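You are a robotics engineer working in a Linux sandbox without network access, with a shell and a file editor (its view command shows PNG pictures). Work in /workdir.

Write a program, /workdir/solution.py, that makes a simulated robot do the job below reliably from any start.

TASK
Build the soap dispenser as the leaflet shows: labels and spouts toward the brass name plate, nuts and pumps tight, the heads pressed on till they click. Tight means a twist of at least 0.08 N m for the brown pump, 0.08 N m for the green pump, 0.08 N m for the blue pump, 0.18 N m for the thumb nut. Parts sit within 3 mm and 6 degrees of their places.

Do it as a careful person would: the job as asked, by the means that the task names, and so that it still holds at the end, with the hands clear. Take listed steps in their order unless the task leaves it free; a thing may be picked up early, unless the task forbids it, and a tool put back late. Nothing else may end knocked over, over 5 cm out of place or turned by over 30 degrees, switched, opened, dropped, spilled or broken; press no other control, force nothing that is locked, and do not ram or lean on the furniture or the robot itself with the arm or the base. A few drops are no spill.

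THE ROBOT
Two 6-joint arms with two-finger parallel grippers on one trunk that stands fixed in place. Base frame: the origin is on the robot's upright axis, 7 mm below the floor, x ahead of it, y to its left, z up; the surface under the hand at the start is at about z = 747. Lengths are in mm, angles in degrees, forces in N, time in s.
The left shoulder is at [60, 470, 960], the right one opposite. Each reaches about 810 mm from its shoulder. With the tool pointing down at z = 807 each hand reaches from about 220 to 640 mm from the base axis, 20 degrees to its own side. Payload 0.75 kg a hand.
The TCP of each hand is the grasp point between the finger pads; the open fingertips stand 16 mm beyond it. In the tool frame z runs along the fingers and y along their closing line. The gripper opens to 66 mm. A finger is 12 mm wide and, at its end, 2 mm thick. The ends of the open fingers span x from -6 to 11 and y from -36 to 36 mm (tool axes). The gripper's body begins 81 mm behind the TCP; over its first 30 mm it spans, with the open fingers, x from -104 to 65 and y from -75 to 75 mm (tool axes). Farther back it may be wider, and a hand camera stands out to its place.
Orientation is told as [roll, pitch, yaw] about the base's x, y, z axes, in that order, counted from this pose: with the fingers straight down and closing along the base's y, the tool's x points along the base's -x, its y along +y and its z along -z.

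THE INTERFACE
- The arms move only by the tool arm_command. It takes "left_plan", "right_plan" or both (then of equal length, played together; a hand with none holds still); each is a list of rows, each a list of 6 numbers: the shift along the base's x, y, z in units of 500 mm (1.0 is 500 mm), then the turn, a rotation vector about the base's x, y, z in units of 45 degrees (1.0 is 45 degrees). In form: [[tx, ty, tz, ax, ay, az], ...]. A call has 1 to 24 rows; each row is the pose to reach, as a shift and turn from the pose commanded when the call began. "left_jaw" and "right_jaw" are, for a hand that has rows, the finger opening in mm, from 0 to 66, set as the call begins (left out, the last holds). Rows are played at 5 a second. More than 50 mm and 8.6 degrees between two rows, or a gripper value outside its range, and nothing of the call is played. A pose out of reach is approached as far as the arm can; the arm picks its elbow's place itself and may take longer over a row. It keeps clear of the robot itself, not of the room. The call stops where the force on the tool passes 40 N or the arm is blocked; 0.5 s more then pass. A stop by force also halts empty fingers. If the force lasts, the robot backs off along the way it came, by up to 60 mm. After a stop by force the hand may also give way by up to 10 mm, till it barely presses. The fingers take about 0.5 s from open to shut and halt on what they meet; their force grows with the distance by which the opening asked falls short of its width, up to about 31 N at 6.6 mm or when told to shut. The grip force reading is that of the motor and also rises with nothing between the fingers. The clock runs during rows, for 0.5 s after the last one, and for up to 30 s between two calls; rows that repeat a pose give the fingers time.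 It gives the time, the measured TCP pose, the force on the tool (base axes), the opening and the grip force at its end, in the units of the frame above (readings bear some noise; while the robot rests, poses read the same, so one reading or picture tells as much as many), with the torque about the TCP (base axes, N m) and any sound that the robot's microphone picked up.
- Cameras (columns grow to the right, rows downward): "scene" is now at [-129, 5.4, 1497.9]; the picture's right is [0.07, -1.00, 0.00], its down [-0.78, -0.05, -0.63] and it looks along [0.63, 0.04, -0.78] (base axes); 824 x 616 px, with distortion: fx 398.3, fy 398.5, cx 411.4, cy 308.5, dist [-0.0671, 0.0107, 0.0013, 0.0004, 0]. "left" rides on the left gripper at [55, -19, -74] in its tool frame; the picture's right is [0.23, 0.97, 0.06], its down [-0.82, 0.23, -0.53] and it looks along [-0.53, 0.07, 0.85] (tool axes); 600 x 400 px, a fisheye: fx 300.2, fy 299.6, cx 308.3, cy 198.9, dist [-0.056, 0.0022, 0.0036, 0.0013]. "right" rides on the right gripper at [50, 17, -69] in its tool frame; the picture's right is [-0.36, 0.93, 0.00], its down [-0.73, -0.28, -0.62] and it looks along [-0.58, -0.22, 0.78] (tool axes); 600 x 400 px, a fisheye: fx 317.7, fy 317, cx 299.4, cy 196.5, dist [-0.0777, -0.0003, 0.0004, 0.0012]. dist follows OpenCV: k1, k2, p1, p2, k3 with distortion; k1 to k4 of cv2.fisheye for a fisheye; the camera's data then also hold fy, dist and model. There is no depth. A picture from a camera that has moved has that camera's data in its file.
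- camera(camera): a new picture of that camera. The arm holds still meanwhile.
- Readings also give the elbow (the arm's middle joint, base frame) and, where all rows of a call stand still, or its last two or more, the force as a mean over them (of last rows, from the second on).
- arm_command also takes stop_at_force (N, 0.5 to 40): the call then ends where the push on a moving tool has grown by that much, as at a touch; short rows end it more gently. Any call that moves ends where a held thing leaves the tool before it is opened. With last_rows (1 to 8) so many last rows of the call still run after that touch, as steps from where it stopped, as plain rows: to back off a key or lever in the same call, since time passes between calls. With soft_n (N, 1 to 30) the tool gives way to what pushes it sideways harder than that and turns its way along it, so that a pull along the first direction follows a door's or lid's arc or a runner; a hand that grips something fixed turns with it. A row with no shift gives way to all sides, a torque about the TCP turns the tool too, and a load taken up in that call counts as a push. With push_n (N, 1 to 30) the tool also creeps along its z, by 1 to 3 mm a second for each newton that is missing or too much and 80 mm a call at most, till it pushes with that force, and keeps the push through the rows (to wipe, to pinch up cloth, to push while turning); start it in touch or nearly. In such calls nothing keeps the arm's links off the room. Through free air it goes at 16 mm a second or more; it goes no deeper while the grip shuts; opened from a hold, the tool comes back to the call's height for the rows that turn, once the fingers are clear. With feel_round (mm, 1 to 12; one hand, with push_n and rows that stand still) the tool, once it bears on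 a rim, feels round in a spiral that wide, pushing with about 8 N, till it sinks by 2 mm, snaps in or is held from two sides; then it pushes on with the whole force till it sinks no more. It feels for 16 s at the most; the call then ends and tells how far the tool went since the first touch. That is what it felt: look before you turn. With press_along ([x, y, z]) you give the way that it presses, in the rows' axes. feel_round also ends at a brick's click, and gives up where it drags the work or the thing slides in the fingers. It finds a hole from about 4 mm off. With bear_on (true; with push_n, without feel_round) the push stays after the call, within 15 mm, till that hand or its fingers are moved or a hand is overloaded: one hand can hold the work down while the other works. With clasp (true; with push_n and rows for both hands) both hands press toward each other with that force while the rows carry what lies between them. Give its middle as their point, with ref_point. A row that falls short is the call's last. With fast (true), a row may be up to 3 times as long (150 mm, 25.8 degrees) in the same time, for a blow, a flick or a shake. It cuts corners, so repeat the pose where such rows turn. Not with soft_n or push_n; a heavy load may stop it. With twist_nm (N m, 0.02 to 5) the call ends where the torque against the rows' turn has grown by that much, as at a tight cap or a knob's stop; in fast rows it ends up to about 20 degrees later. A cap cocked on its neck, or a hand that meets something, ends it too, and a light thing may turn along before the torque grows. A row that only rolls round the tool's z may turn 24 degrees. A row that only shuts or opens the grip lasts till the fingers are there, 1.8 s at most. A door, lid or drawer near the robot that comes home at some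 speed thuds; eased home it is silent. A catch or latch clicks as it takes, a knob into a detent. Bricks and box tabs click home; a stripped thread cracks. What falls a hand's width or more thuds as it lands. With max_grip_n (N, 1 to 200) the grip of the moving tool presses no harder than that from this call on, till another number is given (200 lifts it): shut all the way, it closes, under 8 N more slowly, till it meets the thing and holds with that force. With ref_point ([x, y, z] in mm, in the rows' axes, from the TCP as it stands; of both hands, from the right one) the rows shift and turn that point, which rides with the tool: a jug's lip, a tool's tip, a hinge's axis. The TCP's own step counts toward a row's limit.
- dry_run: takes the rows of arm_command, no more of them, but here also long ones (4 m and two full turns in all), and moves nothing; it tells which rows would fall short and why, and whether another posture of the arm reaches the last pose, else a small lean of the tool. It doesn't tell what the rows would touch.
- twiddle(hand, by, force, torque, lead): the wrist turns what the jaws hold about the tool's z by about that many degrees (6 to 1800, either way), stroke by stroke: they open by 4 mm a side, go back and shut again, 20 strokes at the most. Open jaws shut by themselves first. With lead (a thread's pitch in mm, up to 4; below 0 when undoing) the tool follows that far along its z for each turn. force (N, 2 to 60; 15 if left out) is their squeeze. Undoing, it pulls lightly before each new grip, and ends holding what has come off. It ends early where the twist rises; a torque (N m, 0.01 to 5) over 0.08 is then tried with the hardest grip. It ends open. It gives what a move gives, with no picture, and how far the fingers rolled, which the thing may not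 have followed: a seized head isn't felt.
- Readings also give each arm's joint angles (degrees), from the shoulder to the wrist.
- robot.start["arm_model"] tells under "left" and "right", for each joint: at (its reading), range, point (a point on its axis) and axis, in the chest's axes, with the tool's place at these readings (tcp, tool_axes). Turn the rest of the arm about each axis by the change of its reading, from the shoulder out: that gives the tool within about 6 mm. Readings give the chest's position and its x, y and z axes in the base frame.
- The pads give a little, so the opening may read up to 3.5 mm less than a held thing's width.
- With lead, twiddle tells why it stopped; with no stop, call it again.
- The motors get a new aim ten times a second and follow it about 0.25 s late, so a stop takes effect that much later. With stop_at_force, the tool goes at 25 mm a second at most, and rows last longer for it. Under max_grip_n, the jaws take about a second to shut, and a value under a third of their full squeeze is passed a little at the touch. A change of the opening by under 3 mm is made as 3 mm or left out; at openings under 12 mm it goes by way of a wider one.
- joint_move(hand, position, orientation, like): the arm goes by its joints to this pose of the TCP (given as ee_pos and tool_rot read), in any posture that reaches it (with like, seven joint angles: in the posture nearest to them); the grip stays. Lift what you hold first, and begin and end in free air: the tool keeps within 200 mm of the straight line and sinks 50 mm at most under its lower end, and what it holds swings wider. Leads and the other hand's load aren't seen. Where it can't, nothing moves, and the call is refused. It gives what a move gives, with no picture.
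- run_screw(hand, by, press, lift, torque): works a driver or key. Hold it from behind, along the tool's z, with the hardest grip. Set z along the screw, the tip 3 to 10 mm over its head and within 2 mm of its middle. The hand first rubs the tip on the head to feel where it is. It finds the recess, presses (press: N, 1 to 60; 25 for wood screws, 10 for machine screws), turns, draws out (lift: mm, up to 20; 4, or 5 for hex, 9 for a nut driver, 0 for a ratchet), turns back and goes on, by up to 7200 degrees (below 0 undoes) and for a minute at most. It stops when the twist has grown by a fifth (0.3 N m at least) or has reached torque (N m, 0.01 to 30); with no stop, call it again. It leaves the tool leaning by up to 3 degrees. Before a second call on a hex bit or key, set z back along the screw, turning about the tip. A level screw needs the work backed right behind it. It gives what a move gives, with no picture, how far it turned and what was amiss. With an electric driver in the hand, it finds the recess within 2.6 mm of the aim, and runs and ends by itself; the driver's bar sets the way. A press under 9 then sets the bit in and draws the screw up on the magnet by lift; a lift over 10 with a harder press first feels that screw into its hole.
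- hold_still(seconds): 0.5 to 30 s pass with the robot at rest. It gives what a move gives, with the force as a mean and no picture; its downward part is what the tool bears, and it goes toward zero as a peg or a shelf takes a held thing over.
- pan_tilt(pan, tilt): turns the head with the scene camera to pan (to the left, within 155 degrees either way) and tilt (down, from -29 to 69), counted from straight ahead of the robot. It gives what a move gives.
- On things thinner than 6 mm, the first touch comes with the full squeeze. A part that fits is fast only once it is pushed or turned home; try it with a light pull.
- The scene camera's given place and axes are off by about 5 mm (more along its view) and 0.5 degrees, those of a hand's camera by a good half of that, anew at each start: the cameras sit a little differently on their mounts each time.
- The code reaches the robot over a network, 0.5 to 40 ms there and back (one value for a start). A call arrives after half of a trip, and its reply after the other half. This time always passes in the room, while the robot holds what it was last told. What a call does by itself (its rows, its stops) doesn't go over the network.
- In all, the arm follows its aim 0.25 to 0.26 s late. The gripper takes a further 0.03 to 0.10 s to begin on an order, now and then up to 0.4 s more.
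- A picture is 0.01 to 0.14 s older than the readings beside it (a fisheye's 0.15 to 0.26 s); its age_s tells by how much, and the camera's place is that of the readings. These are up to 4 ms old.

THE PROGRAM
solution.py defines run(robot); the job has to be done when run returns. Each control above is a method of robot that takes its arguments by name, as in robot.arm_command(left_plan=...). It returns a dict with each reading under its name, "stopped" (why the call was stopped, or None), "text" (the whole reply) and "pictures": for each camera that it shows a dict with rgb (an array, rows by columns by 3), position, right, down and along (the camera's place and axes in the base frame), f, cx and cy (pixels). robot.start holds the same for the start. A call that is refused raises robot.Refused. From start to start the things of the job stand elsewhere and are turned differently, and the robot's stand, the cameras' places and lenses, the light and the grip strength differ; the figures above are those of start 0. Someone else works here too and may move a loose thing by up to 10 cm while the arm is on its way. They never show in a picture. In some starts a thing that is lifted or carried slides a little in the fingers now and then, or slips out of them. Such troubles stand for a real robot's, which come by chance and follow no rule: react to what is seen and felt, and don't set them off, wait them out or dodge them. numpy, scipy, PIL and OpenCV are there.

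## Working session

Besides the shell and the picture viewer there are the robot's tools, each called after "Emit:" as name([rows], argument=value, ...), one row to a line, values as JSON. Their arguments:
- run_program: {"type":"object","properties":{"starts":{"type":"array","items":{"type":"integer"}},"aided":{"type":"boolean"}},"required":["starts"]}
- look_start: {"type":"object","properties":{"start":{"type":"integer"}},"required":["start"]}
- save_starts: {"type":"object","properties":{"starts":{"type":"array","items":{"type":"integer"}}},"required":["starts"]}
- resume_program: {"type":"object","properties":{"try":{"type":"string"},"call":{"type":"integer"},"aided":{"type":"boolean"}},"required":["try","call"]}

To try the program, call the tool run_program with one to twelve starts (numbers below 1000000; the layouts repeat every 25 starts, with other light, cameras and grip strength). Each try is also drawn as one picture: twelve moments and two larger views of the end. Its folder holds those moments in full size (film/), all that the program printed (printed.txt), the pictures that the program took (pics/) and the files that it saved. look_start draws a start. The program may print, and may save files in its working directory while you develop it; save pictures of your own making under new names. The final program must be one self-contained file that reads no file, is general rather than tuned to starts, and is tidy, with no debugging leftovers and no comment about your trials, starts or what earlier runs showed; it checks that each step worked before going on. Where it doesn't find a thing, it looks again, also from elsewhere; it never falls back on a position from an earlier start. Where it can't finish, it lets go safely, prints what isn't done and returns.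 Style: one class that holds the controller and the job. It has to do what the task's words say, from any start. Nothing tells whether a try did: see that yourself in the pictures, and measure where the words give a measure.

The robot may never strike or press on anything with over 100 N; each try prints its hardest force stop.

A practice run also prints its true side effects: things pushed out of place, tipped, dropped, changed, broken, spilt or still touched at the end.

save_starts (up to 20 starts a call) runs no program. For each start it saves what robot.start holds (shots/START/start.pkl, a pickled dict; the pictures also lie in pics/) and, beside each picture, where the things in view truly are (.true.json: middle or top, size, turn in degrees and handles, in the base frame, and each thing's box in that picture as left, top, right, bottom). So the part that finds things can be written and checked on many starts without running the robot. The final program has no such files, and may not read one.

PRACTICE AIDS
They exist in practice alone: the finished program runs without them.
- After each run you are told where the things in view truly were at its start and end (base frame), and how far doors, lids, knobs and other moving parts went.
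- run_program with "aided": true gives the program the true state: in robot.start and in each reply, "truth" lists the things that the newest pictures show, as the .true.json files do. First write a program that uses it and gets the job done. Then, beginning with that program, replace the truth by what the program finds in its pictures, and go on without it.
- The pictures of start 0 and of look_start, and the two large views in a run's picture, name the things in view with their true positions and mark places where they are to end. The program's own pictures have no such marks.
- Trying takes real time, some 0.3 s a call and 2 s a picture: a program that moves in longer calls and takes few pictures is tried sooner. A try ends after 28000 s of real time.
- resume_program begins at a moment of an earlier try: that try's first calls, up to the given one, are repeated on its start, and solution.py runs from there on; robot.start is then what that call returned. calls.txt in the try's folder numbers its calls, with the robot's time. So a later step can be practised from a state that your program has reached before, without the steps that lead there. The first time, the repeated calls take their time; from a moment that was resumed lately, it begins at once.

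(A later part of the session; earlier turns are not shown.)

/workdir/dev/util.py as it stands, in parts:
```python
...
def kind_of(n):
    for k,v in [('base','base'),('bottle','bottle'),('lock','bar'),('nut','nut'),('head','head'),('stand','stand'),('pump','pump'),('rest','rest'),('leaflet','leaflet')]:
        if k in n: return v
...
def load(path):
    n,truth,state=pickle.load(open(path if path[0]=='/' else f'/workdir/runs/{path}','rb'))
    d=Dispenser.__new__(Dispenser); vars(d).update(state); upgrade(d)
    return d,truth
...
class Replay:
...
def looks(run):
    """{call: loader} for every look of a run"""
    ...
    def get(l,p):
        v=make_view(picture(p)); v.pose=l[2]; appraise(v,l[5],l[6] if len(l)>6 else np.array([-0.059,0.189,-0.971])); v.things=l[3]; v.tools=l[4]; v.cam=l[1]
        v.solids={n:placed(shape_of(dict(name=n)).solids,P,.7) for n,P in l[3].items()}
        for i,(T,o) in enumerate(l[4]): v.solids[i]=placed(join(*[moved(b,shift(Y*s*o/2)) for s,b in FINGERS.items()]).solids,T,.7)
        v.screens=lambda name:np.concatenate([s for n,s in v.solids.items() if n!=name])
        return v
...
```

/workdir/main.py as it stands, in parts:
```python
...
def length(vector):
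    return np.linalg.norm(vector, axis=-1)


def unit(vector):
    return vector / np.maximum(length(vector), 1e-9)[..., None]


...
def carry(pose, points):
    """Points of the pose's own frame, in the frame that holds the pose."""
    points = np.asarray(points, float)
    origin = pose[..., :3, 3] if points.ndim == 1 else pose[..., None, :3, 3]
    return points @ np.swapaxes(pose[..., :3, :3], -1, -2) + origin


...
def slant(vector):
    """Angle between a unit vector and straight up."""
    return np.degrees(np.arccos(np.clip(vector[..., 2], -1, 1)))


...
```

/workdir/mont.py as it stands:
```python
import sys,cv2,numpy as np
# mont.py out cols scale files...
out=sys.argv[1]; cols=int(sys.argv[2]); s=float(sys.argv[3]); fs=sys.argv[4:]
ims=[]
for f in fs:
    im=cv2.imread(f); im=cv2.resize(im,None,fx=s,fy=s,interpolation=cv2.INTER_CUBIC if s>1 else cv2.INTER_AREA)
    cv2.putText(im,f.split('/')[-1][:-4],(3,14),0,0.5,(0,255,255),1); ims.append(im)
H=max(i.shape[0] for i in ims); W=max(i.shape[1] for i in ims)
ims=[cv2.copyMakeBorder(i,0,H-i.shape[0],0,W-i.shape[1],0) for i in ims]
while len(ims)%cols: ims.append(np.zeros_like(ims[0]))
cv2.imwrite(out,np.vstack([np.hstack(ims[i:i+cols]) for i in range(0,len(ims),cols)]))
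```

```bash
cd /workdir; ./lg 039_start33 440 548 | grep -v seek | sed -E 's/^\[[0-9]+\] +truly/   T/' | cut -c1-120 | head -120
```

```text
[440] stroke 2.5 156.8 False [-0.24 -0.35 2.55 0.43 0.48 -5.31] 25.1
[443] left base:28 bar:58 gB:83 bB:71 2N:69
[446] arm_command stopped: stopped in row 22 (left hand): the torque grew by the amount asked
[446] stroke 1.8 121.1 True [-0.2 -0.37 1.82 0.38 0.57 -5.44] 24.7
[451] twists [ -2 232 287 288 318] 124.7
[454] left lf:47 base:63 bar:81 rB:52 gB:73 bB:76 1N:72 2N:77
[454] seated second nut [ 0.11 -0.35 1.04 0.39 0.58 -5.45] 76 77
   T [-0.44 -0.29 0.6 0. -0. ]
[454] BEGIN brown pump t 781.4
[454] checkpoint rP
[454] move brown pump right 3.2 [369.78 58.23 865.97] 32 40.3 [ 0. 0. 70.]
[458] right st:57 rP:63 gP:49
[460] right st:67 rP:58 gP:46
[465] gripped brown pump 31.0 [ 0.07 0.63 -0.1 -0.02 -0.15 0.08]
[469] right st:46 rP:70 gP:55
[472] right lf:81 bar:57 bB:72 rP:69 2N:76
[473] right lf:80 bar:61 bB:77 rP:70 2N:76
[473] line [-2.24 -1.5 21.21] [0.17 0.42 0.09]
   T [ -0.32 0.49 131.95 1. -0. ]
[475] right lf:80 bar:54 bB:79 rP:63 2N:80
[475] line [ 0.1 1.12 13.14] [0.27 0.07 0.1 ]
   T [ 3.83 -0.44 123.96 1. 0. ]
[477] right lf:73 bar:61 gB:50 bB:74 rP:65 2N:79
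[477] line [-0.25 1.68 7.03] [ 0.23 0.08 -0.08]
   T [ 4.13 0.92 117.95 1. 0. ]
[479] right lf:78 bar:68 gB:82 bB:77 rP:68 2N:80
[479] line [-0.52 -0.24 2.72] [-0.22 -0.01 0.16]
   T [ 2.45 -0.18 112.95 1. -0. ]
[481] right lf:74 bar:65 gB:78 bB:72 rP:66 2N:81
[481] sunk [ -0.07 -0.54 103.24 -0.41 0.04 0.1 ] [-1.0, 1.1, 2.5]
   T [ 2.45 -0.15 101.95 1. 0. ]
[483] right lf:69 base:72 bar:75 rB:38 gB:75 bB:68 rP:55 1N:83 2N:74
[483] line [ 0.88 0.4 16.81] [-0.53 -0.03 0.06]
   T [ 3.04 -1.07 43.95 1. -0. ]
[485] right lf:65 bar:80 rB:38 gB:78 bB:65 rP:58 1N:83 2N:78
[485] line [ 0.62 -0.69 5.92] [-0.05 -0.11 -0.07]
   T [ 2.2 -1.64 33.95 1. -0. ]
[487] right lf:61 base:63 bar:71 rB:49 gB:75 bB:65 rP:69 1N:83 2N:83
[487] line [-0.05 -0.9 -0.21] [-0.16 -0.23 -0.07]
   T [ 1.66 -0.78 27.94 1. -0. ]
[489] right lf:59 base:66 bar:41 rB:43 gB:76 bB:65 rP:61 1N:61
[489] sunk [-1.51 -1.16 17.12 -0.82 0.2 0.4 ] [-0.4, -0.1, 3.1]
   T [ 0.28 -0.48 16.94 1. -0. ]
[490] right lf:60 base:63 bar:45 rB:34 gB:78 bB:62 rP:61 1N:60
[490] line [-1.5 -0.93 3.11] [-0.82 0.2 0.37]
   T [ 0.27 -0.46 16.94 1. -0. ]
[492] right lf:59 base:59 bar:32 rB:31 gB:73 bB:63 rP:65 1N:65
[492] line [-1.96 -1.41 1.34] [-0.86 0.69 0.25]
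   T [-0.27 0.38 14.93 0. -0. ]
[494] right lf:56 base:65 bar:40 rB:38 gB:78 bB:67 rP:55 1N:63
[494] line [ 0.06 -0.58 2.52] [-0.44 0.68 0.31]
   T [ 1.65 -0.76 16.94 0. -0. ]
[496] right lf:60 base:65 bar:31 rB:29 gB:77 bB:70 rP:53 1N:68
[496] sunk [ 1.34 1.19 13.74 0.11 -0.68 0.34] [-1.4, -4.6, 9.0]
   T [ 0.57 0.89 13.93 5. 0. ]
[497] pulled [-0.65 -0.76 1.44 -0.36 0.13 -0.31] [0.9, 1.7, -4.9]
[499] right lf:63 base:64 bar:66 rB:36 gB:78 bB:61 rP:56 1N:69
[499] line [ 1.1 -0.85 8.28] [-0.14 0.14 -0.38]
   T [-1.67 0.66 22.93 5. 0. ]
[501] right lf:63 base:67 bar:68 rB:40 gB:78 bB:64 rP:67 1N:70
[501] line [0.39 0.36 7.35] [0.05 0.12 0.26]
   T [-1.37 2.04 21.93 5. 0. ]
[503] right lf:62 base:62 bar:54 rB:33 gB:76 bB:64 rP:63 1N:68
[503] line [-0.36 0.58 5.58] [0.07 0.12 0.05]
   T [-1.38 2.05 19.93 5. 0. ]
[505] right lf:55 base:65 bar:45 rB:41 gB:80 bB:69 rP:64 1N:66
[505] line [-0.28 0.48 3.03] [ 0.13 0.07 -0.09]
   T [-1.37 2.05 16.93 5. 0. ]
[507] right lf:56 base:63 bar:35 rB:33 gB:74 bB:65 rP:58 1N:69
[507] sunk [ 0.79 1.04 13.75 0.31 -0.71 0.15] [-1.8, -0.7, 7.9]
   T [ 0.56 0.9 13.93 4. 0. ]
[508] pulled [-0.95 -0.66 3.58 -0.09 0.16 0. ] [1.0, 0.6, -6.3]
[510] right lf:64 base:62 bar:72 rB:29 gB:77 bB:67 rP:67 1N:74
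[510] line [ 0.39 -0.73 11.39] [ 0.17 0.14 -0.26]
   T [-2.22 1.5 25.93 5. -0. ]
[512] right lf:63 base:61 bar:69 rB:42 gB:72 bB:71 rP:67 1N:69
[512] line [0.36 0.66 9. ] [ 0.14 -0.41 0.21]
   T [-0.84 1.21 22.93 5. -0. ]
[514] right lf:66 base:61 bar:47 rB:34 gB:78 bB:62 rP:62 1N:65
[514] line [-0.62 0.1 4.69] [0.12 0.02 0.17]
   T [-1.92 2.88 18.92 5. 0. ]
[516] right lf:58 base:66 bar:32 rB:31 gB:70 bB:65 rP:62 1N:68
[516] sunk [-0.22 0.33 13.51 -0.05 -0.59 0.62] [-2.8, -4.9, 8.7]
   T [-0.83 1.19 13.93 5. 0. ]
[517] pulled [-0.61 0.05 5.64 -0.14 0.23 0.11] [1.1, 3.5, -5.2]
[519] right lf:62 bar:66 rB:37 gB:74 bB:67 rP:57 1N:73
[519] line [ 0.31 -0.46 11.58] [-0.1 0.24 0.03]
   T [-2.23 1.5 25.92 5. 0. ]
[521] slid brown pump 2.7
[521] right lf:62 base:66 bar:67 rB:31 gB:78 bB:67 rP:67 1N:70
[521] line [-1.01 -1.05 10.8 ] [-0.88 1.61 -0.16]
   T [-1.68 0.65 23.93 5. 0. ]
[523] right lf:61 base:64 bar:48 rB:32 gB:80 bB:66 rP:63 1N:65
[523] line [-0.3 0. 4.22] [-0.22 0.07 -0.27]
   T [-0.29 0.34 16.93 3. -0. ]
[525] right lf:59 base:61 bar:31 rB:47 gB:79 bB:66 rP:58 1N:61
[525] sunk [ 0.59 0.9 14.4 -0.04 -1.03 0.55] [-3.3, -4.2, 8.8]
   T [-0.28 0.33 13.93 6. 0. ]
[526] pulled [-0.14 0.64 4.89 0.05 0.01 -0.02] [2.1, 3.9, -5.9]
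[528] right lf:65 base:65 bar:71 rB:39 gB:74 bB:70 rP:61 1N:72 2N:86
[528] line [ 0.52 0.96 10.81] [ 0.32 -0.21 0.15]
   T [-1.39 2.01 24.92 6. -0. ]
[530] right lf:64 bar:70 rB:31 gB:74 bB:64 rP:57 1N:68
[530] line [0.45 0.79 9.89] [ 0.24 -0.12 0.03]
   T [-0.84 1.18 22.93 6. -0. ]
[532] right lf:62 base:62 bar:44 rB:30 gB:82 bB:65 rP:60 1N:66
[532] line [0.48 0.03 4.48] [-0.03 0.06 -0.12]
   T [-1.67 0.63 16.92 6. -0. ]
[534] right lf:58 base:63 bar:30 rB:41 gB:77 bB:69 rP:56 1N:63
[534] sunk [ 0.09 0.26 14.42 -0.2 -0.64 0.4 ] [-1.5, -0.9, 9.5]
   T [-0.29 0.33 13.93 4. -0. ]
[535] pulled [-0.12 -1.64 4.79 -0.66 0.04 -0. ] [1.3, 1.5, -5.4]
[537] slid brown pump 2.6
[537] right lf:63 bar:69 rB:28 gB:77 bB:65 rP:59 1N:77
[537] line [ 5.4 1.25 11.51] [ 0.42 -2.75 0. ]
   T [-1.43 -1.59 24.93 5. -0. ]
[539] slid brown pump 2.1
[539] right lf:58 base:65 bar:63 rB:36 gB:77 bB:71 rP:69 1N:72
[539] line [-1.07 -1.8 10.12] [-0.94 2.43 -0.33]
   T [-3.91 0.39 23.92 4. -0. ]
```

```bash
cd /workdir; python mont.py v/a.png 2 1 runs/039_start33/o/0479.jpg runs/039_start33/o/0485.jpg runs/039_start33/o/0494.jpg runs/039_start33/o/0507.jpg
```

```text
(no output)
```

View /workdir/v/a.png

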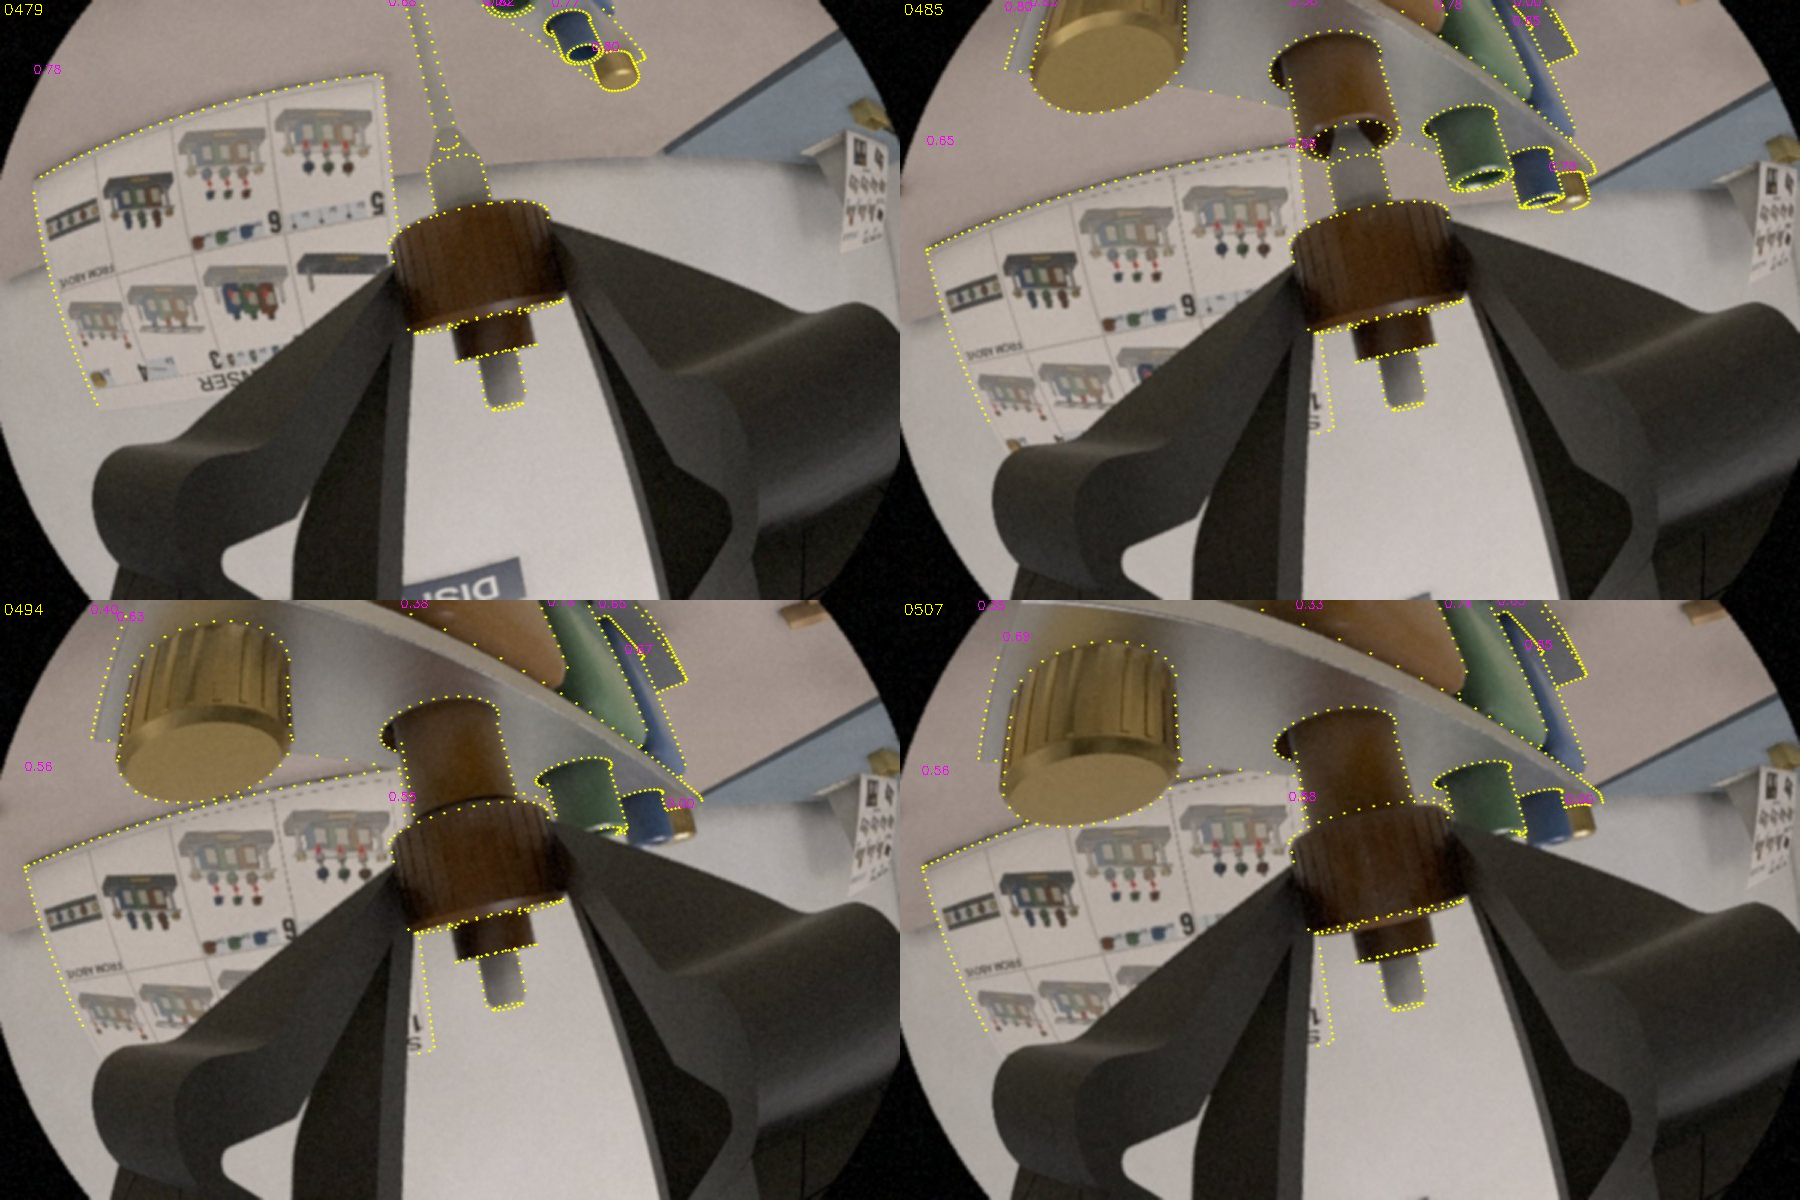

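```bash
cd /workdir; cat dev/util.py
```

```text
import sys; sys.path.insert(0,'/workdir')
from main import *
import pickle,json,os,glob,time
np.set_printoptions(precision=2,suppress=True,linewidth=200)
def rtool(o,h):
    T=shift(o[h+'_ee_pos']); T[:3,:3]=Rotation.from_euler('xyz',o[h+'_tool_rot'],degrees=True).as_matrix(); return T@DOWN
def kind_of(n):
    for k,v in [('base','base'),('bottle','bottle'),('lock','bar'),('nut','nut'),('head','head'),('stand','stand'),('pump','pump'),('rest','rest'),('leaflet','leaflet')]:
        if k in n: return v
def colour_of(n): return {'brown':BROWN,'green':GREEN,'blue':BLUE}.get(n.split()[0])
def true_pose(t,yaw=None):
    k=kind_of(t['name']); c=np.array(t['centre']); z=c[2]-t['size'][2]/2; yaw=t['yaw'] if yaw is None else yaw
    if k=='pump' and t['tilt']>45: return shift(c)@turn(Z,yaw)@turn(Y,90)@shift(Z*31)
    if k=='pump': return shift(c+Z*31)
    return shift([c[0],c[1],z])@turn(Z,yaw)@shift(Y*11.5*(k=='head'))
def shot_truth(i):
    out={}
    for c in ['scene','left','right']:
        for t in json.load(open(f'/workdir/shots/{i}/pics/000_{c}.true.json'))['things']:
            if kind_of(t['name']): out[(t['name'],tuple(t['centre']))]=t
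    return list(out.values())
def shape_of(t):
    k=kind_of(t['name']); c=colour_of(t['name'])
    return dict(base=make_base,bar=make_bar,stand=make_stand,nut=make_nut,bottle=lambda:make_bottle(c),pump=lambda:make_pump(c),head=lambda:make_head(c),leaflet=make_leaflet)[k]()
PAL=np.array([(150,190,210),(255,255,255),(255,0,255),(110,80,80),(0,0,0),(0,255,255),(0,140,255),(0,0,180),(0,180,0),(255,60,0)],np.uint8)
def paintmap(v):
    im=PAL[np.where(v.paints[TABLE]>0,0,v.paints.argmax(0))]; im[(v.paints[BROWN]>0)&(v.paints[WOOD]>0)]=(80,80,255); im[v.paints.max(0)<=0]=(128,128,128); return im
def overlay(d,v,S=1.5,gamma=.75):
    im=cv2.resize((255*(v.image[...,::-1]/255)**gamma).astype(np.uint8),None,fx=S,fy=S,interpolation=cv2.INTER_CUBIC)
    for t in d.known():
        P=d.pose(t); b=visible(v,t.shape,P,d.screens(v,t))
        if not len(b.edges): continue
        uv=trace(v,b.edges,P)[1]
        for p in uv: cv2.circle(im,tuple(((p+.5)*S*16-8).astype(int)),12,(0,0,255) if not t.trust else (0,255,255),-1,cv2.LINE_AA,4)
        cv2.putText(im,f'{t.fit:.2f}',tuple((uv.min(0)*S).astype(int)),0,.4,(255,0,255))
    return im
def compare(d,truth,shiftz=True):
    out=[]; E=[]
    for t in d.things:
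        c=[u for u in truth if kind_of(u['name'])==t.kind and (t.kind=='nut' or colour_of(u['name']) in(None,t.paint))]
        if not c: continue
        if not t.found: out.append(f'{t.name}:MISSING'); continue
        P=d.pose(t); c.sort(key=lambda u:length(np.array(u['centre'])-P[:3,3])); u=c[0]
        if t.kind=='pump': e=np.r_[carry(P,-31*Z)-u['centre'],0]
        elif t.kind=='leaflet': e=np.r_[carry(P,[0,96.5,132.5])-u['centre'],(heading(P[:3,0])-u['yaw']+180)%360-180]
        else:
            g=gap(P,true_pose(u)); m={'nut':1e-9,'bar':180,'stand':180}.get(t.kind,360); e=np.r_[g[:3],(g[5]+m/2)%m-m/2]
        E.append((t,e))
    med=np.median([e[:3] for t,e in E],0) if E else 0
    return out,med,[(t,e-np.r_[med,0]) for t,e in E]
def short(t):
    w=t.name.split(); return {'brown':'r','green':'g','blue':'b','first':'1','second':'2'}.get(w[0],'')+{'bottle':'B','pump':'P','head':'H','nut':'N','leaflet':'lf','base':'base','stand':'st','bar':'bar'}[w[-1]]+':'
def upgrade(d):
    new=Dispenser(Record(start=pickle.load(open('/workdir/shots/0/start.pkl','rb'))))
    for a,b in zip(d.frames+d.arms,new.frames+new.arms):
        for k,v in vars(b).items():
            if k not in vars(a) or k in('grips','shape','fitting','places','rests','twins'): setattr(a,k,v)
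    for k,v in vars(new).items(): vars(d).setdefault(k,v)
    if d.deck_contrast is None: d.deck_contrast=np.array([-0.059,0.189,-0.971])
    d.parts=d.bottles+[d.bar]+d.nuts+d.pumps+d.heads
    for b,p,h in zip(d.bottles,d.pumps,d.heads): p.support,h.support=b,p
    if d.home is None and d.ceiling==70:
        d.home=d.stand.pose; d.fixtures=np.r_[d.fixtures,placed(BAR_REST,d.bar.pose)]
        for t in d.things: t.trust=t.trust or .7
def load(path):
    n,truth,state=pickle.load(open(path if path[0]=='/' else f'/workdir/runs/{path}','rb'))
    d=Dispenser.__new__(Dispenser); vars(d).update(state); upgrade(d)
    return d,truth
def topmap(d,path='/workdir/v/a.png',extra=(),S=.8):
    W,H=int(1500*S),int(900*S); im=np.full((H,W,3),255,np.uint8)
    px=lambda p:(int((750-p[1])*S),int((900-p[0])*S))
    for c,b in zip(d.cells,d.bare): cv2.circle(im,px(c),int(7*S),(200,235,245) if b>.3 else (200,200,200) if b<-.3 else (245,245,245),-1)
    for a in d.arms: cv2.circle(im,px(a.shoulder[:3,3]),int(555*S),(0,200,0)); cv2.circle(im,px(a.shoulder[:3,3]),8,(0,0,0),-1); cv2.circle(im,px(d.tool(a)[:3,3]),6,(0,0,255),2)
    for t in d.known():
        P=d.pose(t); sk=t.shape.skin; pts=carry(P,sk[:,:3])
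        for i in np.argsort(pts[:,2]): cv2.circle(im,px(pts[i]),2,[int(v) for v in PAL[int(sk[i,7])]*.9],-1)
        cv2.putText(im,short(t),px(P[:3,3]),0,.4,(0,0,0))
    for p in extra: cv2.circle(im,px(p),2,(0,0,255),-1)
    cv2.imwrite(path,im)
def picture(f):
    p=json.load(open(f[:-3]+'json')); p['rgb']=cv2.imread(f)[...,::-1].copy(); return p
class Replay:
    """serves the logged replies and pictures of a run"""
    def __init__(s,run):
        s.log=pickle.load(open(f'/workdir/runs/{run}/log.pkl','rb')); s.pics=sorted(f for f in glob.glob(f'/workdir/runs/{run}/pics/*.png') if '/000_' not in f)
        s.pics.sort(key=lambda f:int(os.path.basename(f).split('_')[0]))
        k=sum(l[1]=='camera' for l in s.log); s.pics=s.pics[-k:]
        n=int(run.split('start')[1]); f=f'/workdir/runs/{run}/start.pkl'
        s.start=pickle.load(open(f if os.path.exists(f) else f'/workdir/shots/{n}/start.pkl','rb')); s.i=s.j=0
    def __getattr__(s,name):
        def f(**k):
            n,nm,kk,o=s.log[s.i]; s.i+=1
            if nm=='camera': o=dict(o,pictures={kk['camera']:picture(s.pics[s.j])}); s.j+=1
            return o
        return f
def replay(run,cls=Dispenser,d=None,upto=1e9):
    r=Replay(run)
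    if d is None: d=cls(r)
    d.robot=r
    while r.i<len(r.log) and r.log[r.i][0]<=upto:
        n,nm,k,o=r.log[r.i]; r.n=n
        if nm=='camera': d.look({a.name:a for a in d.arms}.get(k['camera']))
        else: d.call(nm)
    return d
def looks(run):
    """{call: loader} for every look of a run"""
    f=open(f'/workdir/runs/{run}/looks.pkl','rb'); L=[]
    while f.peek(1): L.append(pickle.load(f))
    pics=sorted(glob.glob(f'/workdir/runs/{run}/pics/*.png'),key=lambda f:int(os.path.basename(f).split('_')[0]))[-len(L):]
    def get(l,p):
        v=make_view(picture(p)); v.pose=l[2]; appraise(v,l[5],l[6] if len(l)>6 else np.array([-0.059,0.189,-0.971])); v.things=l[3]; v.tools=l[4]; v.cam=l[1]
        v.solids={n:placed(shape_of(dict(name=n)).solids,P,.7) for n,P in l[3].items()}
        for i,(T,o) in enumerate(l[4]): v.solids[i]=placed(join(*[moved(b,shift(Y*s*o/2)) for s,b in FINGERS.items()]).solids,T,.7)
        v.screens=lambda name:np.concatenate([s for n,s in v.solids.items() if n!=name])
        return v
    return {l[0]:(lambda l=l,p=p:get(l,p)) for l,p in zip(L,pics)}
def surveyed(i):
    d,truth=load(sorted(glob.glob(f'/workdir/runs/*_start{i}/survey.pkl'))[-1])
    for t in d.things: t.trust=.7
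    for a in d.arms: vars(a).setdefault('stiction',np.ones(6))
    return d
```

```bash
cd /workdir/dev; cat > t37.py <<'E'
from util import *
# relative error held part - support, along the camera's line of sight, near the last gate
def centre(kind,P):
    return carry(P,{'pump':-31*Z,'bottle':61*Z,'head':np.array([0,-11.5,10.]),'nut':8*Z}[kind])
rows={'pump':[], 'head':[]}
for r in sorted(glob.glob('/workdir/runs/03[569]_start*')):
    try: log={l[0]:l[3] for l in pickle.load(open(r+'/log.pkl','rb')) if l[1]=='camera'}
    except Exception: continue
    f=open(r+'/looks.pkl','rb'); L=[]
    while f.peek(1): L.append(pickle.load(f))
    last={}; acc={}
    for l in L:
        for t in log[l[0]].get('truth',[]): last[t['name']]=t
        if l[1]=='scene': continue
        tool,op=l[4][l[1]=='right']
        for col in ('brown','green','blue'):
            for k,s,lo,hi in (('pump','bottle',108+14,108+22),('head','pump',26+10,26+18)):
                a,b=f'{col} {k}',f'{col} {s}'
                if a not in l[3] or b not in l[3]: continue
                A,B=l[3][a],l[3][b]; rel=A[:3,3]-B[:3,3]
                if not(length(rel[:2])<6 and lo<rel[2]<hi and length(tool[:3,3]-A[:3,3])<40): continue
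                ta=[t for n,t in last.items() if kind_of(n)==k and n.startswith(col)][0]; tb=[t for n,t in last.items() if kind_of(n)==s and n.startswith(col)][0]
                if ta['tilt']>2: continue
                e=(centre(k,A)-centre(s,B))-(np.array(ta['centre'])-tb['centre'])
                u=unit((A[:3,3]-l[2][:3,3])*(1,1,0)); v=np.cross(Z,u)
                acc.setdefault((k,col,l[1]),[]).append([e@u,e@v,e[2],slant(-tool[:3,2])*np.sign(tool[2,0]), np.degrees(np.arcsin(unit(l[2][:3,3]-A[:3,3])[2]))])
    for (k,col,cam),E in acc.items():
        rows[k].append((os.path.basename(r),col,cam,len(E),np.mean(E[:4],0)))
for k,R in rows.items():
    print(k)
    for x in sorted(R,key=lambda x:x[4][4]): print('  ',*x[:4],x[4].round(1))
    E=np.array([x[4] for x in R]); print(E.mean(0),E.std(0))
E
python t37.py > /tmp/c.txt; awk '{printf "%s |", $0; if (NR%2==0) print ""}' /tmp/c.txt | tr -s ' ' | sed 's/_start/_/g'
```

```text
pump | 036_19 brown right 3 [ -0.3 -0.2 0.7 -71.2 -6.3] |
 035_4 green right 3 [ 1.1 0.6 -0.1 -59.9 3.5] | 035_4 blue right 2 [ 1.7 0.1 0.5 -59. 4.6] |
 039_27 green right 4 [ 2.9 0.4 0.7 -57.8 5.7] | 039_42 green right 3 [ -2.8 0.3 -0.2 -61.8 5.9] |
 039_42 brown left 7 [ -3. 0.2 1. -50.6 11.1] | 035_9 blue right 3 [ -2.7 0.3 -0.4 -53.4 11.2] |
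 039_32 brown right 3 [ -0.7 -0.2 0.7 -51.4 11.5] | 039_32 green right 2 [ -2.1 -0.2 0.5 -50.6 11.5] |
 035_1 brown right 2 [ -2.7 0.4 0.7 -51.8 11.6] | 035_1 green right 2 [ -2.4 0.5 0.6 -51.3 11.7] |
 039_27 blue right 3 [ -2.1 0.9 1.1 -51.8 12.2] | 035_0 green right 2 [ -0.9 0.2 0. -52.4 12.2] |
 039_41 green right 2 [ -0.2 -1. -0.5 -53.1 13.1] | 035_4 brown right 3 [ 0. 0.3 1.5 -50. 13.4] |
 039_61 blue right 2 [ 0.2 0.3 0.8 -50.2 13.9] | 039_42 blue right 3 [ -2.5 -0.5 0.7 -50.3 14. ] |
 039_33 brown right 25 [ -3.8 -1.4 0.9 -50. 14.1] | 036_22 green right 2 [ 0.2 1.1 1.2 -49.6 15. ] |
 036_18 green right 3 [ 1. -0.4 1.7 -50. 15. ] | 036_19 green right 4 [ 0.5 -0.1 0.6 -49.3 15.1] |
 036_15 green right 6 [ -1.2 0.1 1.4 -49. 15.8] | 036_12 green right 2 [ -1.3 1.6 1.5 -49.1 15.8] |
 036_21 blue right 4 [ 0.2 -0.1 0.9 -50.2 15.9] | 036_21 green right 4 [ -2.7 -0.8 1.3 -49.5 15.9] |
 036_18 blue right 2 [ 1.4 0.5 1.3 -49.8 16.1] | 039_35 blue right 3 [ 0.4 -0.1 1.6 -50. 16.2] |
 039_41 brown right 11 [ -0.2 -0.9 0.9 -49.9 16.3] | 036_21 brown right 4 [ -0.3 -0.4 0.4 -47.5 16.7] |
 035_8 brown right 5 [ -0.3 -0.7 1.6 -49.6 17.3] | 036_14 blue right 3 [ 0.3 -0.1 0.1 -48.4 17.4] |
 036_15 blue right 1 [-0.3 -0.6 1.7 70.1 51.8] | 039_35 green right 4 [-0.6 -0.7 1.7 68.8 51.9] |
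 035_0 blue left 2 [-0.1 0.3 1.3 69.8 52.1] | 035_10 brown left 2 [ 1.8 -0.3 -0.5 69.9 52.9] |
 039_61 brown right 3 [-0.1 0.4 -0.1 70.2 53.2] | 039_47 green right 4 [ 1. 0.8 1. 69.8 53.9] |
 039_49 brown right 3 [ 0.7 -0. 0.9 69.8 54.1] | 039_28 brown left 3 [-0.2 0.7 1.5 60.4 59.5] |
 039_28 green left 3 [ 0.8 0.4 1.1 60.3 59.6] | 039_28 blue left 3 [ 1.6 -0.8 1.4 60. 59.7] |
 035_9 green right 3 [ 1.5 -0.2 0.7 60.1 61. ] | 036_14 brown left 3 [ 0.7 0.3 1.5 59.5 61.4] |
 036_12 brown left 2 [-0.4 -0.4 2.1 60. 61.5] | 035_8 green left 5 [ 0.8 -0.5 1.8 60. 61.7] |
 036_13 brown right 12 [-0.1 -0.4 1. 59.9 61.9] | 039_47 blue right 2 [ 0.8 -0.5 1.3 60.5 62.3] |
 039_32 blue right 4 [ 0.6 -0.8 1.3 59.5 64.3] | 039_41 blue right 10 [ 0.7 1.3 0.7 49.9 67.5] |
 036_23 blue left 3 [-0.6 0. 1.4 49.8 67.6] | 036_23 brown left 2 [ 0.1 0.6 -0. 49.7 67.9] |
 036_15 brown right 3 [ 0.5 0.2 -0.5 50.1 69.6] | 035_8 blue left 2 [ 1.2 0.5 2.2 50.4 69.7] |
 035_10 green left 2 [-0.5 -1.1 0.9 49.8 69.7] | 039_35 brown left 3 [ 0.9 -0.4 0.6 50.6 69.9] |
 036_18 brown right 3 [-0.2 0.2 1.9 49.3 70.2] | 036_22 brown right 3 [ 0.2 -0.7 1.3 50.4 70.8] |
 039_33 blue left 4 [ 0.7 -0.3 2.3 49.5 71.6] | 036_13 green right 2 [-0.1 -0.1 2.4 50.1 71.7] |
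 039_47 brown right 3 [-0.1 1. 1.7 49.3 71.7] | 039_49 green right 6 [ 0.3 -0.7 1.8 49.3 71.9] |
 039_49 blue right 2 [ 3.3 -0.7 -1.5 48.2 72.3] | 036_20 blue right 4 [ 0.2 -0.1 1.5 49.1 73. ] |
 036_19 blue right 3 [ 0.3 -0.7 0.1 46. 73.3] | 035_0 brown right 2 [-1. -0.6 2.3 46.8 73.7] |
 036_20 brown left 4 [ 0.1 -0.3 2.5 49.2 73.8] | 036_23 green left 4 [-0.8 -1.3 1.5 40.2 73.8] |
 039_27 brown right 2 [ 1.5 0.3 1.9 48.8 74.3] | 036_14 green left 4 [-0.4 -0.3 2.1 39.9 77.5] |
 039_61 green right 3 [ 0.1 -1.3 0.2 38.4 80.3] | 035_1 blue right 2 [-0.8 0.9 1.5 39. 81.1] |
 039_33 green right 2 [ 0.1 -0.4 2.6 39.1 81.2] | 036_20 green right 2 [ 0.4 1.1 1.7 39.7 81.3] |
 036_12 blue right 6 [-0.9 0.8 1.6 39.3 81.4] |[-0.12 -0.05 1.06 9.21 44.23] [ 1.31 0.64 0.8 52.77 28.05] |
head | 035_0 blue right 3 [ 1.7 0.1 -1.4 -35.5 26.8] |
 036_14 blue left 2 [ 1.4 0. -1.4 -35.6 28.5] | 039_27 brown left 2 [ 1.4 -0.1 -1.2 -35.9 31. ] |
 036_15 blue left 1 [ 3. 2.7 -2.1 -27.1 35. ] | 036_13 blue left 2 [ 0.7 0.7 -1.3 -26.4 36.1] |
 036_19 blue right 2 [ 1.2 0.2 -1.4 -25.8 36.8] | 039_35 brown left 7 [ 1.3 0.5 -1.3 -26.1 36.8] |
 039_33 green left 3 [ 2.1 -0.1 -1.6 -26.1 36.9] | 035_8 brown left 6 [ -1.5 -2.5 6.8 -26.6 37.4] |
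 036_21 blue right 4 [ -0. 0. -0.5 -26.8 37.5] | 036_12 brown left 3 [ 2.2 -0.3 -1.3 -26.4 38.1] |
 036_13 green right 1 [ 0.2 0.4 -0.6 -23. 39.3] | 036_19 green left 1 [ 0.7 0.8 -1.1 -17.1 43.1] |
 039_49 blue right 1 [ 0.9 -0.1 -2.3 -18.2 43.4] | 039_41 green left 2 [ 1.2 -1. -0.5 -16.5 43.8] |
 039_27 blue right 1 [ 1.6 -0.7 -2.7 -17.2 44.4] | 036_14 brown left 1 [ 0.8 -0. -0.9 -17.6 44.9] |
 035_4 green right 8 [ 1.1 -0.1 -2. -15.2 44.9] | 035_9 blue left 1 [ 1.1 0.3 -2.2 -16.8 46. ] |
 036_12 green left 1 [ 1.1 -3. -1.9 -17. 46. ] | 039_42 blue right 2 [ 0.9 0.4 -0.9 -16.2 46.1] |
 035_1 blue left 1 [ 0.7 0.6 -1.5 -17. 47.1] | 036_23 green left 2 [ 1.9 -0.4 -2.3 -17.5 47.6] |
 039_41 brown left 2 [ 0.6 -0.3 -1.2 -9.5 50.7] | 039_33 brown left 8 [ 1.4 -0.1 -0.8 -11.3 51.2] |
 036_20 brown left 2 [ 1.8 -0.4 -1.1 -8.2 51.4] | 035_4 blue left 2 [ 2.1 0.4 -2.4 -8.6 52. ] |
 036_19 brown right 1 [-0.2 -0.4 -0.5 -8.6 52.3] | 035_9 brown left 2 [ 0.1 0.5 -1.1 -8.5 53.2] |
 035_0 green left 2 [ 1.7 -0.1 -1.6 -8.3 53.3] | 039_61 blue right 1 [ 1.8 -0.8 -1.7 -8.8 53.4] |
 036_18 blue right 2 [ 1. -0.3 -1.1 -9. 54. ] | 036_21 brown right 1 [ 0.5 0.5 -0.6 -8.5 54.1] |
 036_18 brown right 2 [ 0.5 1. -1.7 -8.2 54.9] | 039_28 green left 3 [ 0.9 0.3 -0.6 -8.2 55.3] |
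 039_28 blue left 4 [ 1.1 0.4 -1.5 -8.3 55.4] | 035_0 brown left 1 [ 0.7 -1.3 -0.5 -7.8 55.5] |
 039_27 blue left 1 [-0.4 0.1 -1.1 -7.9 57.3] | 039_42 brown left 1 [-0.4 -0.7 -0.1 0.5 58.3] |
 035_4 brown right 3 [-0.2 0.7 -0.8 0.1 58.7] | 039_32 green right 2 [ 1. -0.6 -0.9 1. 58.8] |
 039_32 brown right 1 [ 0.8 1.4 -0.4 1.6 59.5] | 039_49 brown right 1 [-0.2 -1. -0.6 -0.9 59.8] |
 036_20 blue left 1 [ 0.5 0.1 -1.9 0.4 59.9] | 039_33 blue left 2 [ 0.8 0.6 -2.6 -0. 60.3] |
 036_20 green left 2 [ 1.6 0.1 -1.4 1.2 60.4] | 036_14 green left 2 [ 0.9 -0.1 -0.5 -0.5 61. ] |
 035_9 green left 3 [ 0.3 1.1 -1.2 -1. 61.6] | 036_12 blue left 4 [ 1.2 -0.1 -2.4 -0.6 62. ] |
 039_47 green left 2 [ 0. 0.1 0.5 -0.9 62.3] | 039_47 brown left 1 [ 1.1 1.2 -0.7 -0.2 62.5] |
 036_23 brown left 2 [ 1.4 -0.1 -0.9 -0.4 63.5] | 039_32 blue right 2 [-0.1 -0.3 0.8 8.4 64.9] |
 039_49 green right 2 [ 0.2 -0. -0.9 8.2 67.9] | 036_18 green right 2 [ 1.6 -0.7 0.4 7.3 68.6] |
 039_28 brown left 2 [ 1.4 -0.4 -0.2 8.2 69.1] | 039_41 blue right 3 [ 0.4 0.2 -0.2 17.3 71.8] |
 036_23 blue left 7 [ 0.6 -0.2 -1. 11.7 72.5] | 036_13 brown right 1 [-0.1 0.8 -0.7 17.3 75.5] |
 036_15 green right 1 [ 0.6 -0.1 -1.9 19.1 75.8] | 035_1 brown right 2 [-0.1 0.6 -1.1 18. 76.2] |
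 039_61 brown right 3 [ 0.7 -0.4 -0. 27.6 82.3] | 039_61 green right 1 [ 0.1 0.5 -0.2 27.5 82.4] |
 039_27 green right 2 [-0.3 -0.1 -0. 27.2 83.5] |[ 0.83 0.01 -0.96 -7.18 54.07] [ 0.77 0.8 1.23 15.24 13.34] |
```

```bash
cd /workdir; ./lg 039_start27 878 925 | grep -v -e seek -e checkpoint | sed -E 's/^\[[0-9]+\] +truly/   T/' | cut -c1-130; echo; ./lg 039_start27 972 1060 | grep -v -e seek -e checkpoint| sed -E 's/^\[[0-9]+\] +truly/   T/' | cut -c1-130
```

```text
[879] left lf:80 st:64 bar:70 rP:45 gP:73 bP:54 rH:85 1N:63 2N:84
[879] line [ 0.3 -0.64 11.22] [-0.04 -0.11 -0.03]
   T [ 0.23 -0.25 22.2 1. -0.81]
[881] left lf:79 st:64 bar:72 rP:57 gP:79 bP:57 rH:86 1N:56 2N:86
[881] line [0.82 0.17 5.62] [-0.03 0.23 0.21]
   T [-1.22 -0.9 17.2 1. 0.16]
[883] left lf:85 st:67 bar:73 rP:63 gP:76 bP:73 rH:81 1N:65 2N:83
[883] line [-0.24 0.89 1.38] [-0.01 0.07 0.08]
   T [-0.27 -1.14 12.2 1. 0.14]
[885] left lf:84 st:65 bar:72 rP:62 gP:73 bP:81 rH:83 1N:65 2N:73
[885] line [-1.54 -0.54 -0.82] [ 0.03 0.31 -0.12]
   T [ 1.16 -0.43 10.2 1. -0.88]
[887] left lf:85 st:63 bar:73 rP:66 gP:72 bP:77 rH:80 1N:64 2N:75
[887] line [-0.88 -0.22 -1.07] [0.13 0.22 0.02]
   T [ 0.96 -0.42 10.2 1. 0.11]
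[889] left lf:82 st:61 bar:76 rP:66 gP:74 bP:55 rH:83 2N:83
[889] line [ 2.13 -1.08 -1.19] [-0.13 -0.68 0.21]
   T [-1.92 0.4 10.21 1. 0.11]
[891] left lf:86 st:71 bar:75 rP:71 gP:73 bP:77 rH:84 1N:76 2N:76
[891] line [ 0.32 -0.26 -1.95] [-0.18 -0.19 0.04]
   T [-0.27 -1.1 9.2 1. 0.1 ]
[893] push 12 [3.9, -3.9, 9.3] [439.54 128.12 910.99]
[894] push 16 [2.7, -4.5, 10.3] [438.74 128.97 909.06]
[895] push 20 [0.0, -2.9, 13.7] [438.26 129.2 907.8 ]
[896] push 24 [1.8, -4.2, 16.8] [438.07 129.54 907.41]
[898] jump brown pump [36.63 -2.09 1.24 0.54 -0.61 -1.78 1.21]
[898] left lf:87 bar:67 rP:67 gP:73 bP:73 rH:84 1N:58 2N:74
[898] sunk [-1.23 -0.25 4.55 1.14 0.8 -0.39] [-3.1, 0.4, -2.8]
   T [ 3.49 -3.16 6.19 2. -0.89]
[901] jump brown head [ 53.43 2.87 -2.7 3.61 0.49 1.73 -26.87]
[901] left lf:80 st:61 bar:68 gP:70 bP:65 rH:58 gH:77 bH:71 1N:69 2N:88
[903] jump brown head [1285.67 0.28 0.58 0.2 2.02 0. 27.2 ]
[903] left lf:81 base:84 bar:62 rP:74 rH:69 2N:77
Trouble: the brown head isn't where it was
[903] TROUBLE confirm < come_over < press_home < install
[906] left lf:84 base:81 bar:67 rP:74 gP:44 rH:70 2N:80
[908] left lf:80 base:83 bar:54 rP:72 rH:70 2N:74
[911] left lf:82 base:85 bar:53 rP:76 rH:69 2N:78
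[914] left lf:83 base:81 bar:50 rP:65 rH:71 2N:73
[917] push 12 [5.8, -6.2, 12.1] [436.18 121.75 924.82]
[918] push 16 [-2.3, 3.0, 11.3] [435.39 123.11 924.74]
[919] push 20 [-2.1, 2.3, 16.0] [435.81 122.89 924.42]
[920] heard: snap
[920] push 24 [1.0, -1.0, 17.4] [435.4 123.36 921.23]
[924] left lf:80 base:81 bar:59 rP:76 gP:49 rH:62 2N:71
[924] seated brown head [-0.06 0.47 1.93 -0.22 0.54 -0.91] 61 79
   T [-0.02 -0.09 0.21 3. 0.06]
[924] BEGIN green head t 1420.9
[924] move green head right 2.4 [380.87 105.47 885.16] 25 26.9 [ 0. 0. 70.]

[972] jump blue pump [23.41 -3.35 0.1 1.63 0.05 -0.53 0.01]
[972] right lf:90 base:55 bar:63 rB:73 gB:88 bB:87 rP:66 gP:68 bP:76 rH:52 gH:66 bH:83 2N:87
[974] right lf:91 base:53 bar:76 rB:68 gB:89 bB:79 rP:59 gP:67 bP:71 gH:61 bH:82 1N:69
[974] line [ 1.2 1.48 22.64] [ 0.28 -0.01 0.33]
   T [ 0.03 0.06 32.8 0. -0.69]
[976] right lf:91 base:55 bar:77 rB:79 gB:88 bB:87 gP:59 bP:72 gH:71 bH:80 1N:69
[976] line [-0.16 -1.24 13.92] [ 0.02 -0.1 -0.08]
   T [ 1.72 1.75 24.79 0. -1.67]
[978] right lf:91 base:55 bar:79 rB:72 gB:89 bB:87 gP:57 bP:70 gH:81 bH:79 1N:69
[978] line [-0.11 -1.12 5.17] [-0.12 0.05 -0.15]
   T [ 1.7 1.77 15.79 1. -1.67]
[980] right lf:91 base:55 bar:84 rB:66 gB:88 bB:87 gP:56 bP:66 bH:80 1N:70
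[980] line [-0.06 -0.19 -0.25] [ 0.28 -0.07 -0.25]
   T [ 1.42 0.81 10.79 0. -1.68]
[982] push 12 [5.9, 11.6, 13.5] [321.09 83.11 915.6 ]
[983] push 16 [0.6, 1.9, 13.7] [320.7 82.3 915.21]
[984] push 20 [-1.9, -2.8, 14.7] [320.32 80.56 909.88]
[985] push 24 [4.4, 10.2, 21.4] [320.2 81.06 909.35]
[987] slid blue head 9.7
[987] jump blue head [45.15 1.89 5.22 0.28 17.79 -5.56 -5.48]
[987] jump blue pump [33.55 -0.5 -2.96 1. 1.39 -0.18 -0.07]
[987] right lf:92 base:54 bar:73 rB:79 gB:88 bB:85 gP:58 bP:62 bH:70 1N:69
[987] sunk [ 0.64 0.71 5.96 18.05 -5.23 -4.46] [-1.8, -4.4, -0.6]
   T [ 6.86 9.85 11.79 30. -5.68]
[990] right lf:90 base:58 bar:79 rB:50 gB:88 rP:67 gP:68 bP:59 rH:53 gH:68 bH:60 1N:68
[995] left lf:90 base:79 st:57 bar:61 rB:81 gB:88 rP:66 gP:54 rH:62 gH:59 bH:?26 1N:89 2N:87
Trouble: the blue head isn't where it was
[995] TROUBLE confirm < come_over < press_home < install
[998] left lf:89 base:79 st:59 bar:60 rB:79 gB:87 rP:66 gP:58 rH:60 gH:56 bH:?29 1N:89 2N:88
[1000] jump blue pump [22.22 -0.03 3.07 -2.47 -0.1 0.32 0.02]
[1000] left lf:70 base:70 st:64 gB:90 bB:81 gP:44 bP:59 gH:58 bH:?41 1N:77
[1002] left lf:72 base:63 st:61 gB:91 bB:84 gP:18 bP:62 gH:54 bH:?41 1N:74
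[1004] jump blue head [216.45 0.38 0.29 4.25 2.44 0.04 -16.44]
[1004] left lf:81 base:72 bar:14 rB:52 gB:84 bB:70 rP:50 gP:68 bP:73 rH:60 gH:68 bH:51 1N:79
[1006] jump blue head [268.04 -2.45 -3.18 1.53 1.47 -1.69 15.39]
[1006] left lf:82 base:82 bar:84 gB:49 bB:22 rP:78 gP:62 bP:82 rH:65 gH:70 bH:60
Trouble: the blue head isn't where it was
[1006] TROUBLE confirm < come_over < press_home < install
[1009] left lf:80 base:84 bar:57 gB:49 bB:49 rP:70 gP:62 bP:79 rH:65 gH:68 bH:61
[1011] left lf:81 base:84 bar:70 gB:50 bB:25 rP:76 gP:62 bP:75 rH:67 gH:68 bH:61
[1013] left lf:85 base:76 bar:76 gB:61 bB:49 rP:71 gP:61 bP:76 rH:67 gH:69 bH:51
[1018] left lf:86 base:82 bar:82 bB:46 rP:67 gP:73 bP:71 rH:66 gH:77 bH:41 1N:93
[1021] push 12 [1.2, -2.7, 6.0] [314.97 76.83 928.17]
[1022] push 16 [2.3, -4.0, 9.5] [312.77 76.32 926.04]
[1023] push 20 [-1.4, -2.9, 9.9] [310.96 76.72 923.85]
[1024] push 24 [-3.3, -3.5, 5.7] [303.23 74.46 915.84]
[1025] push 28 [-5.0, -0.4, 5.8] [300.3 75.96 910.64]
[1026] push 32 [-7.3, 1.4, 4.6] [296.99 76.84 906.14]
[1027] push 36 [-5.2, -2.4, 5.7] [294.81 76.06 903.18]
[1028] push 40 [-4.5, -2.3, 6.7] [292.48 77.64 898.97]
[1030] heard: thud
[1032] left lf:82 base:78 bar:71 gB:56 bB:53 rP:72 gP:67 bP:80 rH:67 gH:71 bH:41 2N:71
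Trouble: the blue head didn't click
[1032] TROUBLE press_home < install
[1035] left lf:82 base:76 bar:72 gB:61 bB:52 rP:72 gP:58 bP:83 rH:65 gH:69 bH:44 2N:72
[1037] left lf:70 base:74 rB:73 gP:31 bP:64 rH:55 gH:59 bH:38 1N:77
[1039] left lf:74 base:77 st:56 bar:45 rB:34 gB:83 rP:60 gP:79 bP:71 rH:58 gH:68 bH:31 1N:70
[1041] left lf:79 base:84 st:71 bar:26 rB:66 gB:59 bB:76 rP:74 gP:55 bP:65 rH:58 gH:54 bH:?21 1N:77
[1043] left lf:80 base:79 st:69 bar:16 rB:54 gB:82 bB:79 gP:56 bP:63 rH:57 gH:56 bH:?39 1N:78
[1045] left base:39 bar:81 gB:89 gP:65 bP:75 bH:48 1N:67
[1047] left base:42 bar:85 gB:53 bP:72 bH:45 1N:66
[1050] left base:46 bar:79 gB:88 bB:85 bP:72 bH:46 1N:62
[1053] push 12 [0.5, -2.1, 3.4] [315.18 84.3 922.63]
[1054] push 16 [-1.7, 1.5, 1.6] [314.05 85.93 917.52]
[1055] push 20 [-0.2, -0.5, 1.3] [313.21 87.24 913.91]
[1056] push 24 [-4.4, 4.8, 4.7] [312.65 88.72 912.52]
[1057] push 28 [-2.2, 3.8, 9.9] [312.74 88.24 912.18]
[1058] push 32 [3.1, -3.9, 14.8] [312.74 87.97 912.03]
[1059] push 36 [1.3, -3.8, 18.1] [312.72 87.78 911.9 ]
[1060] push 40 [2.2, -3.4, 20.2] [312.52 87.79 911.78]
```

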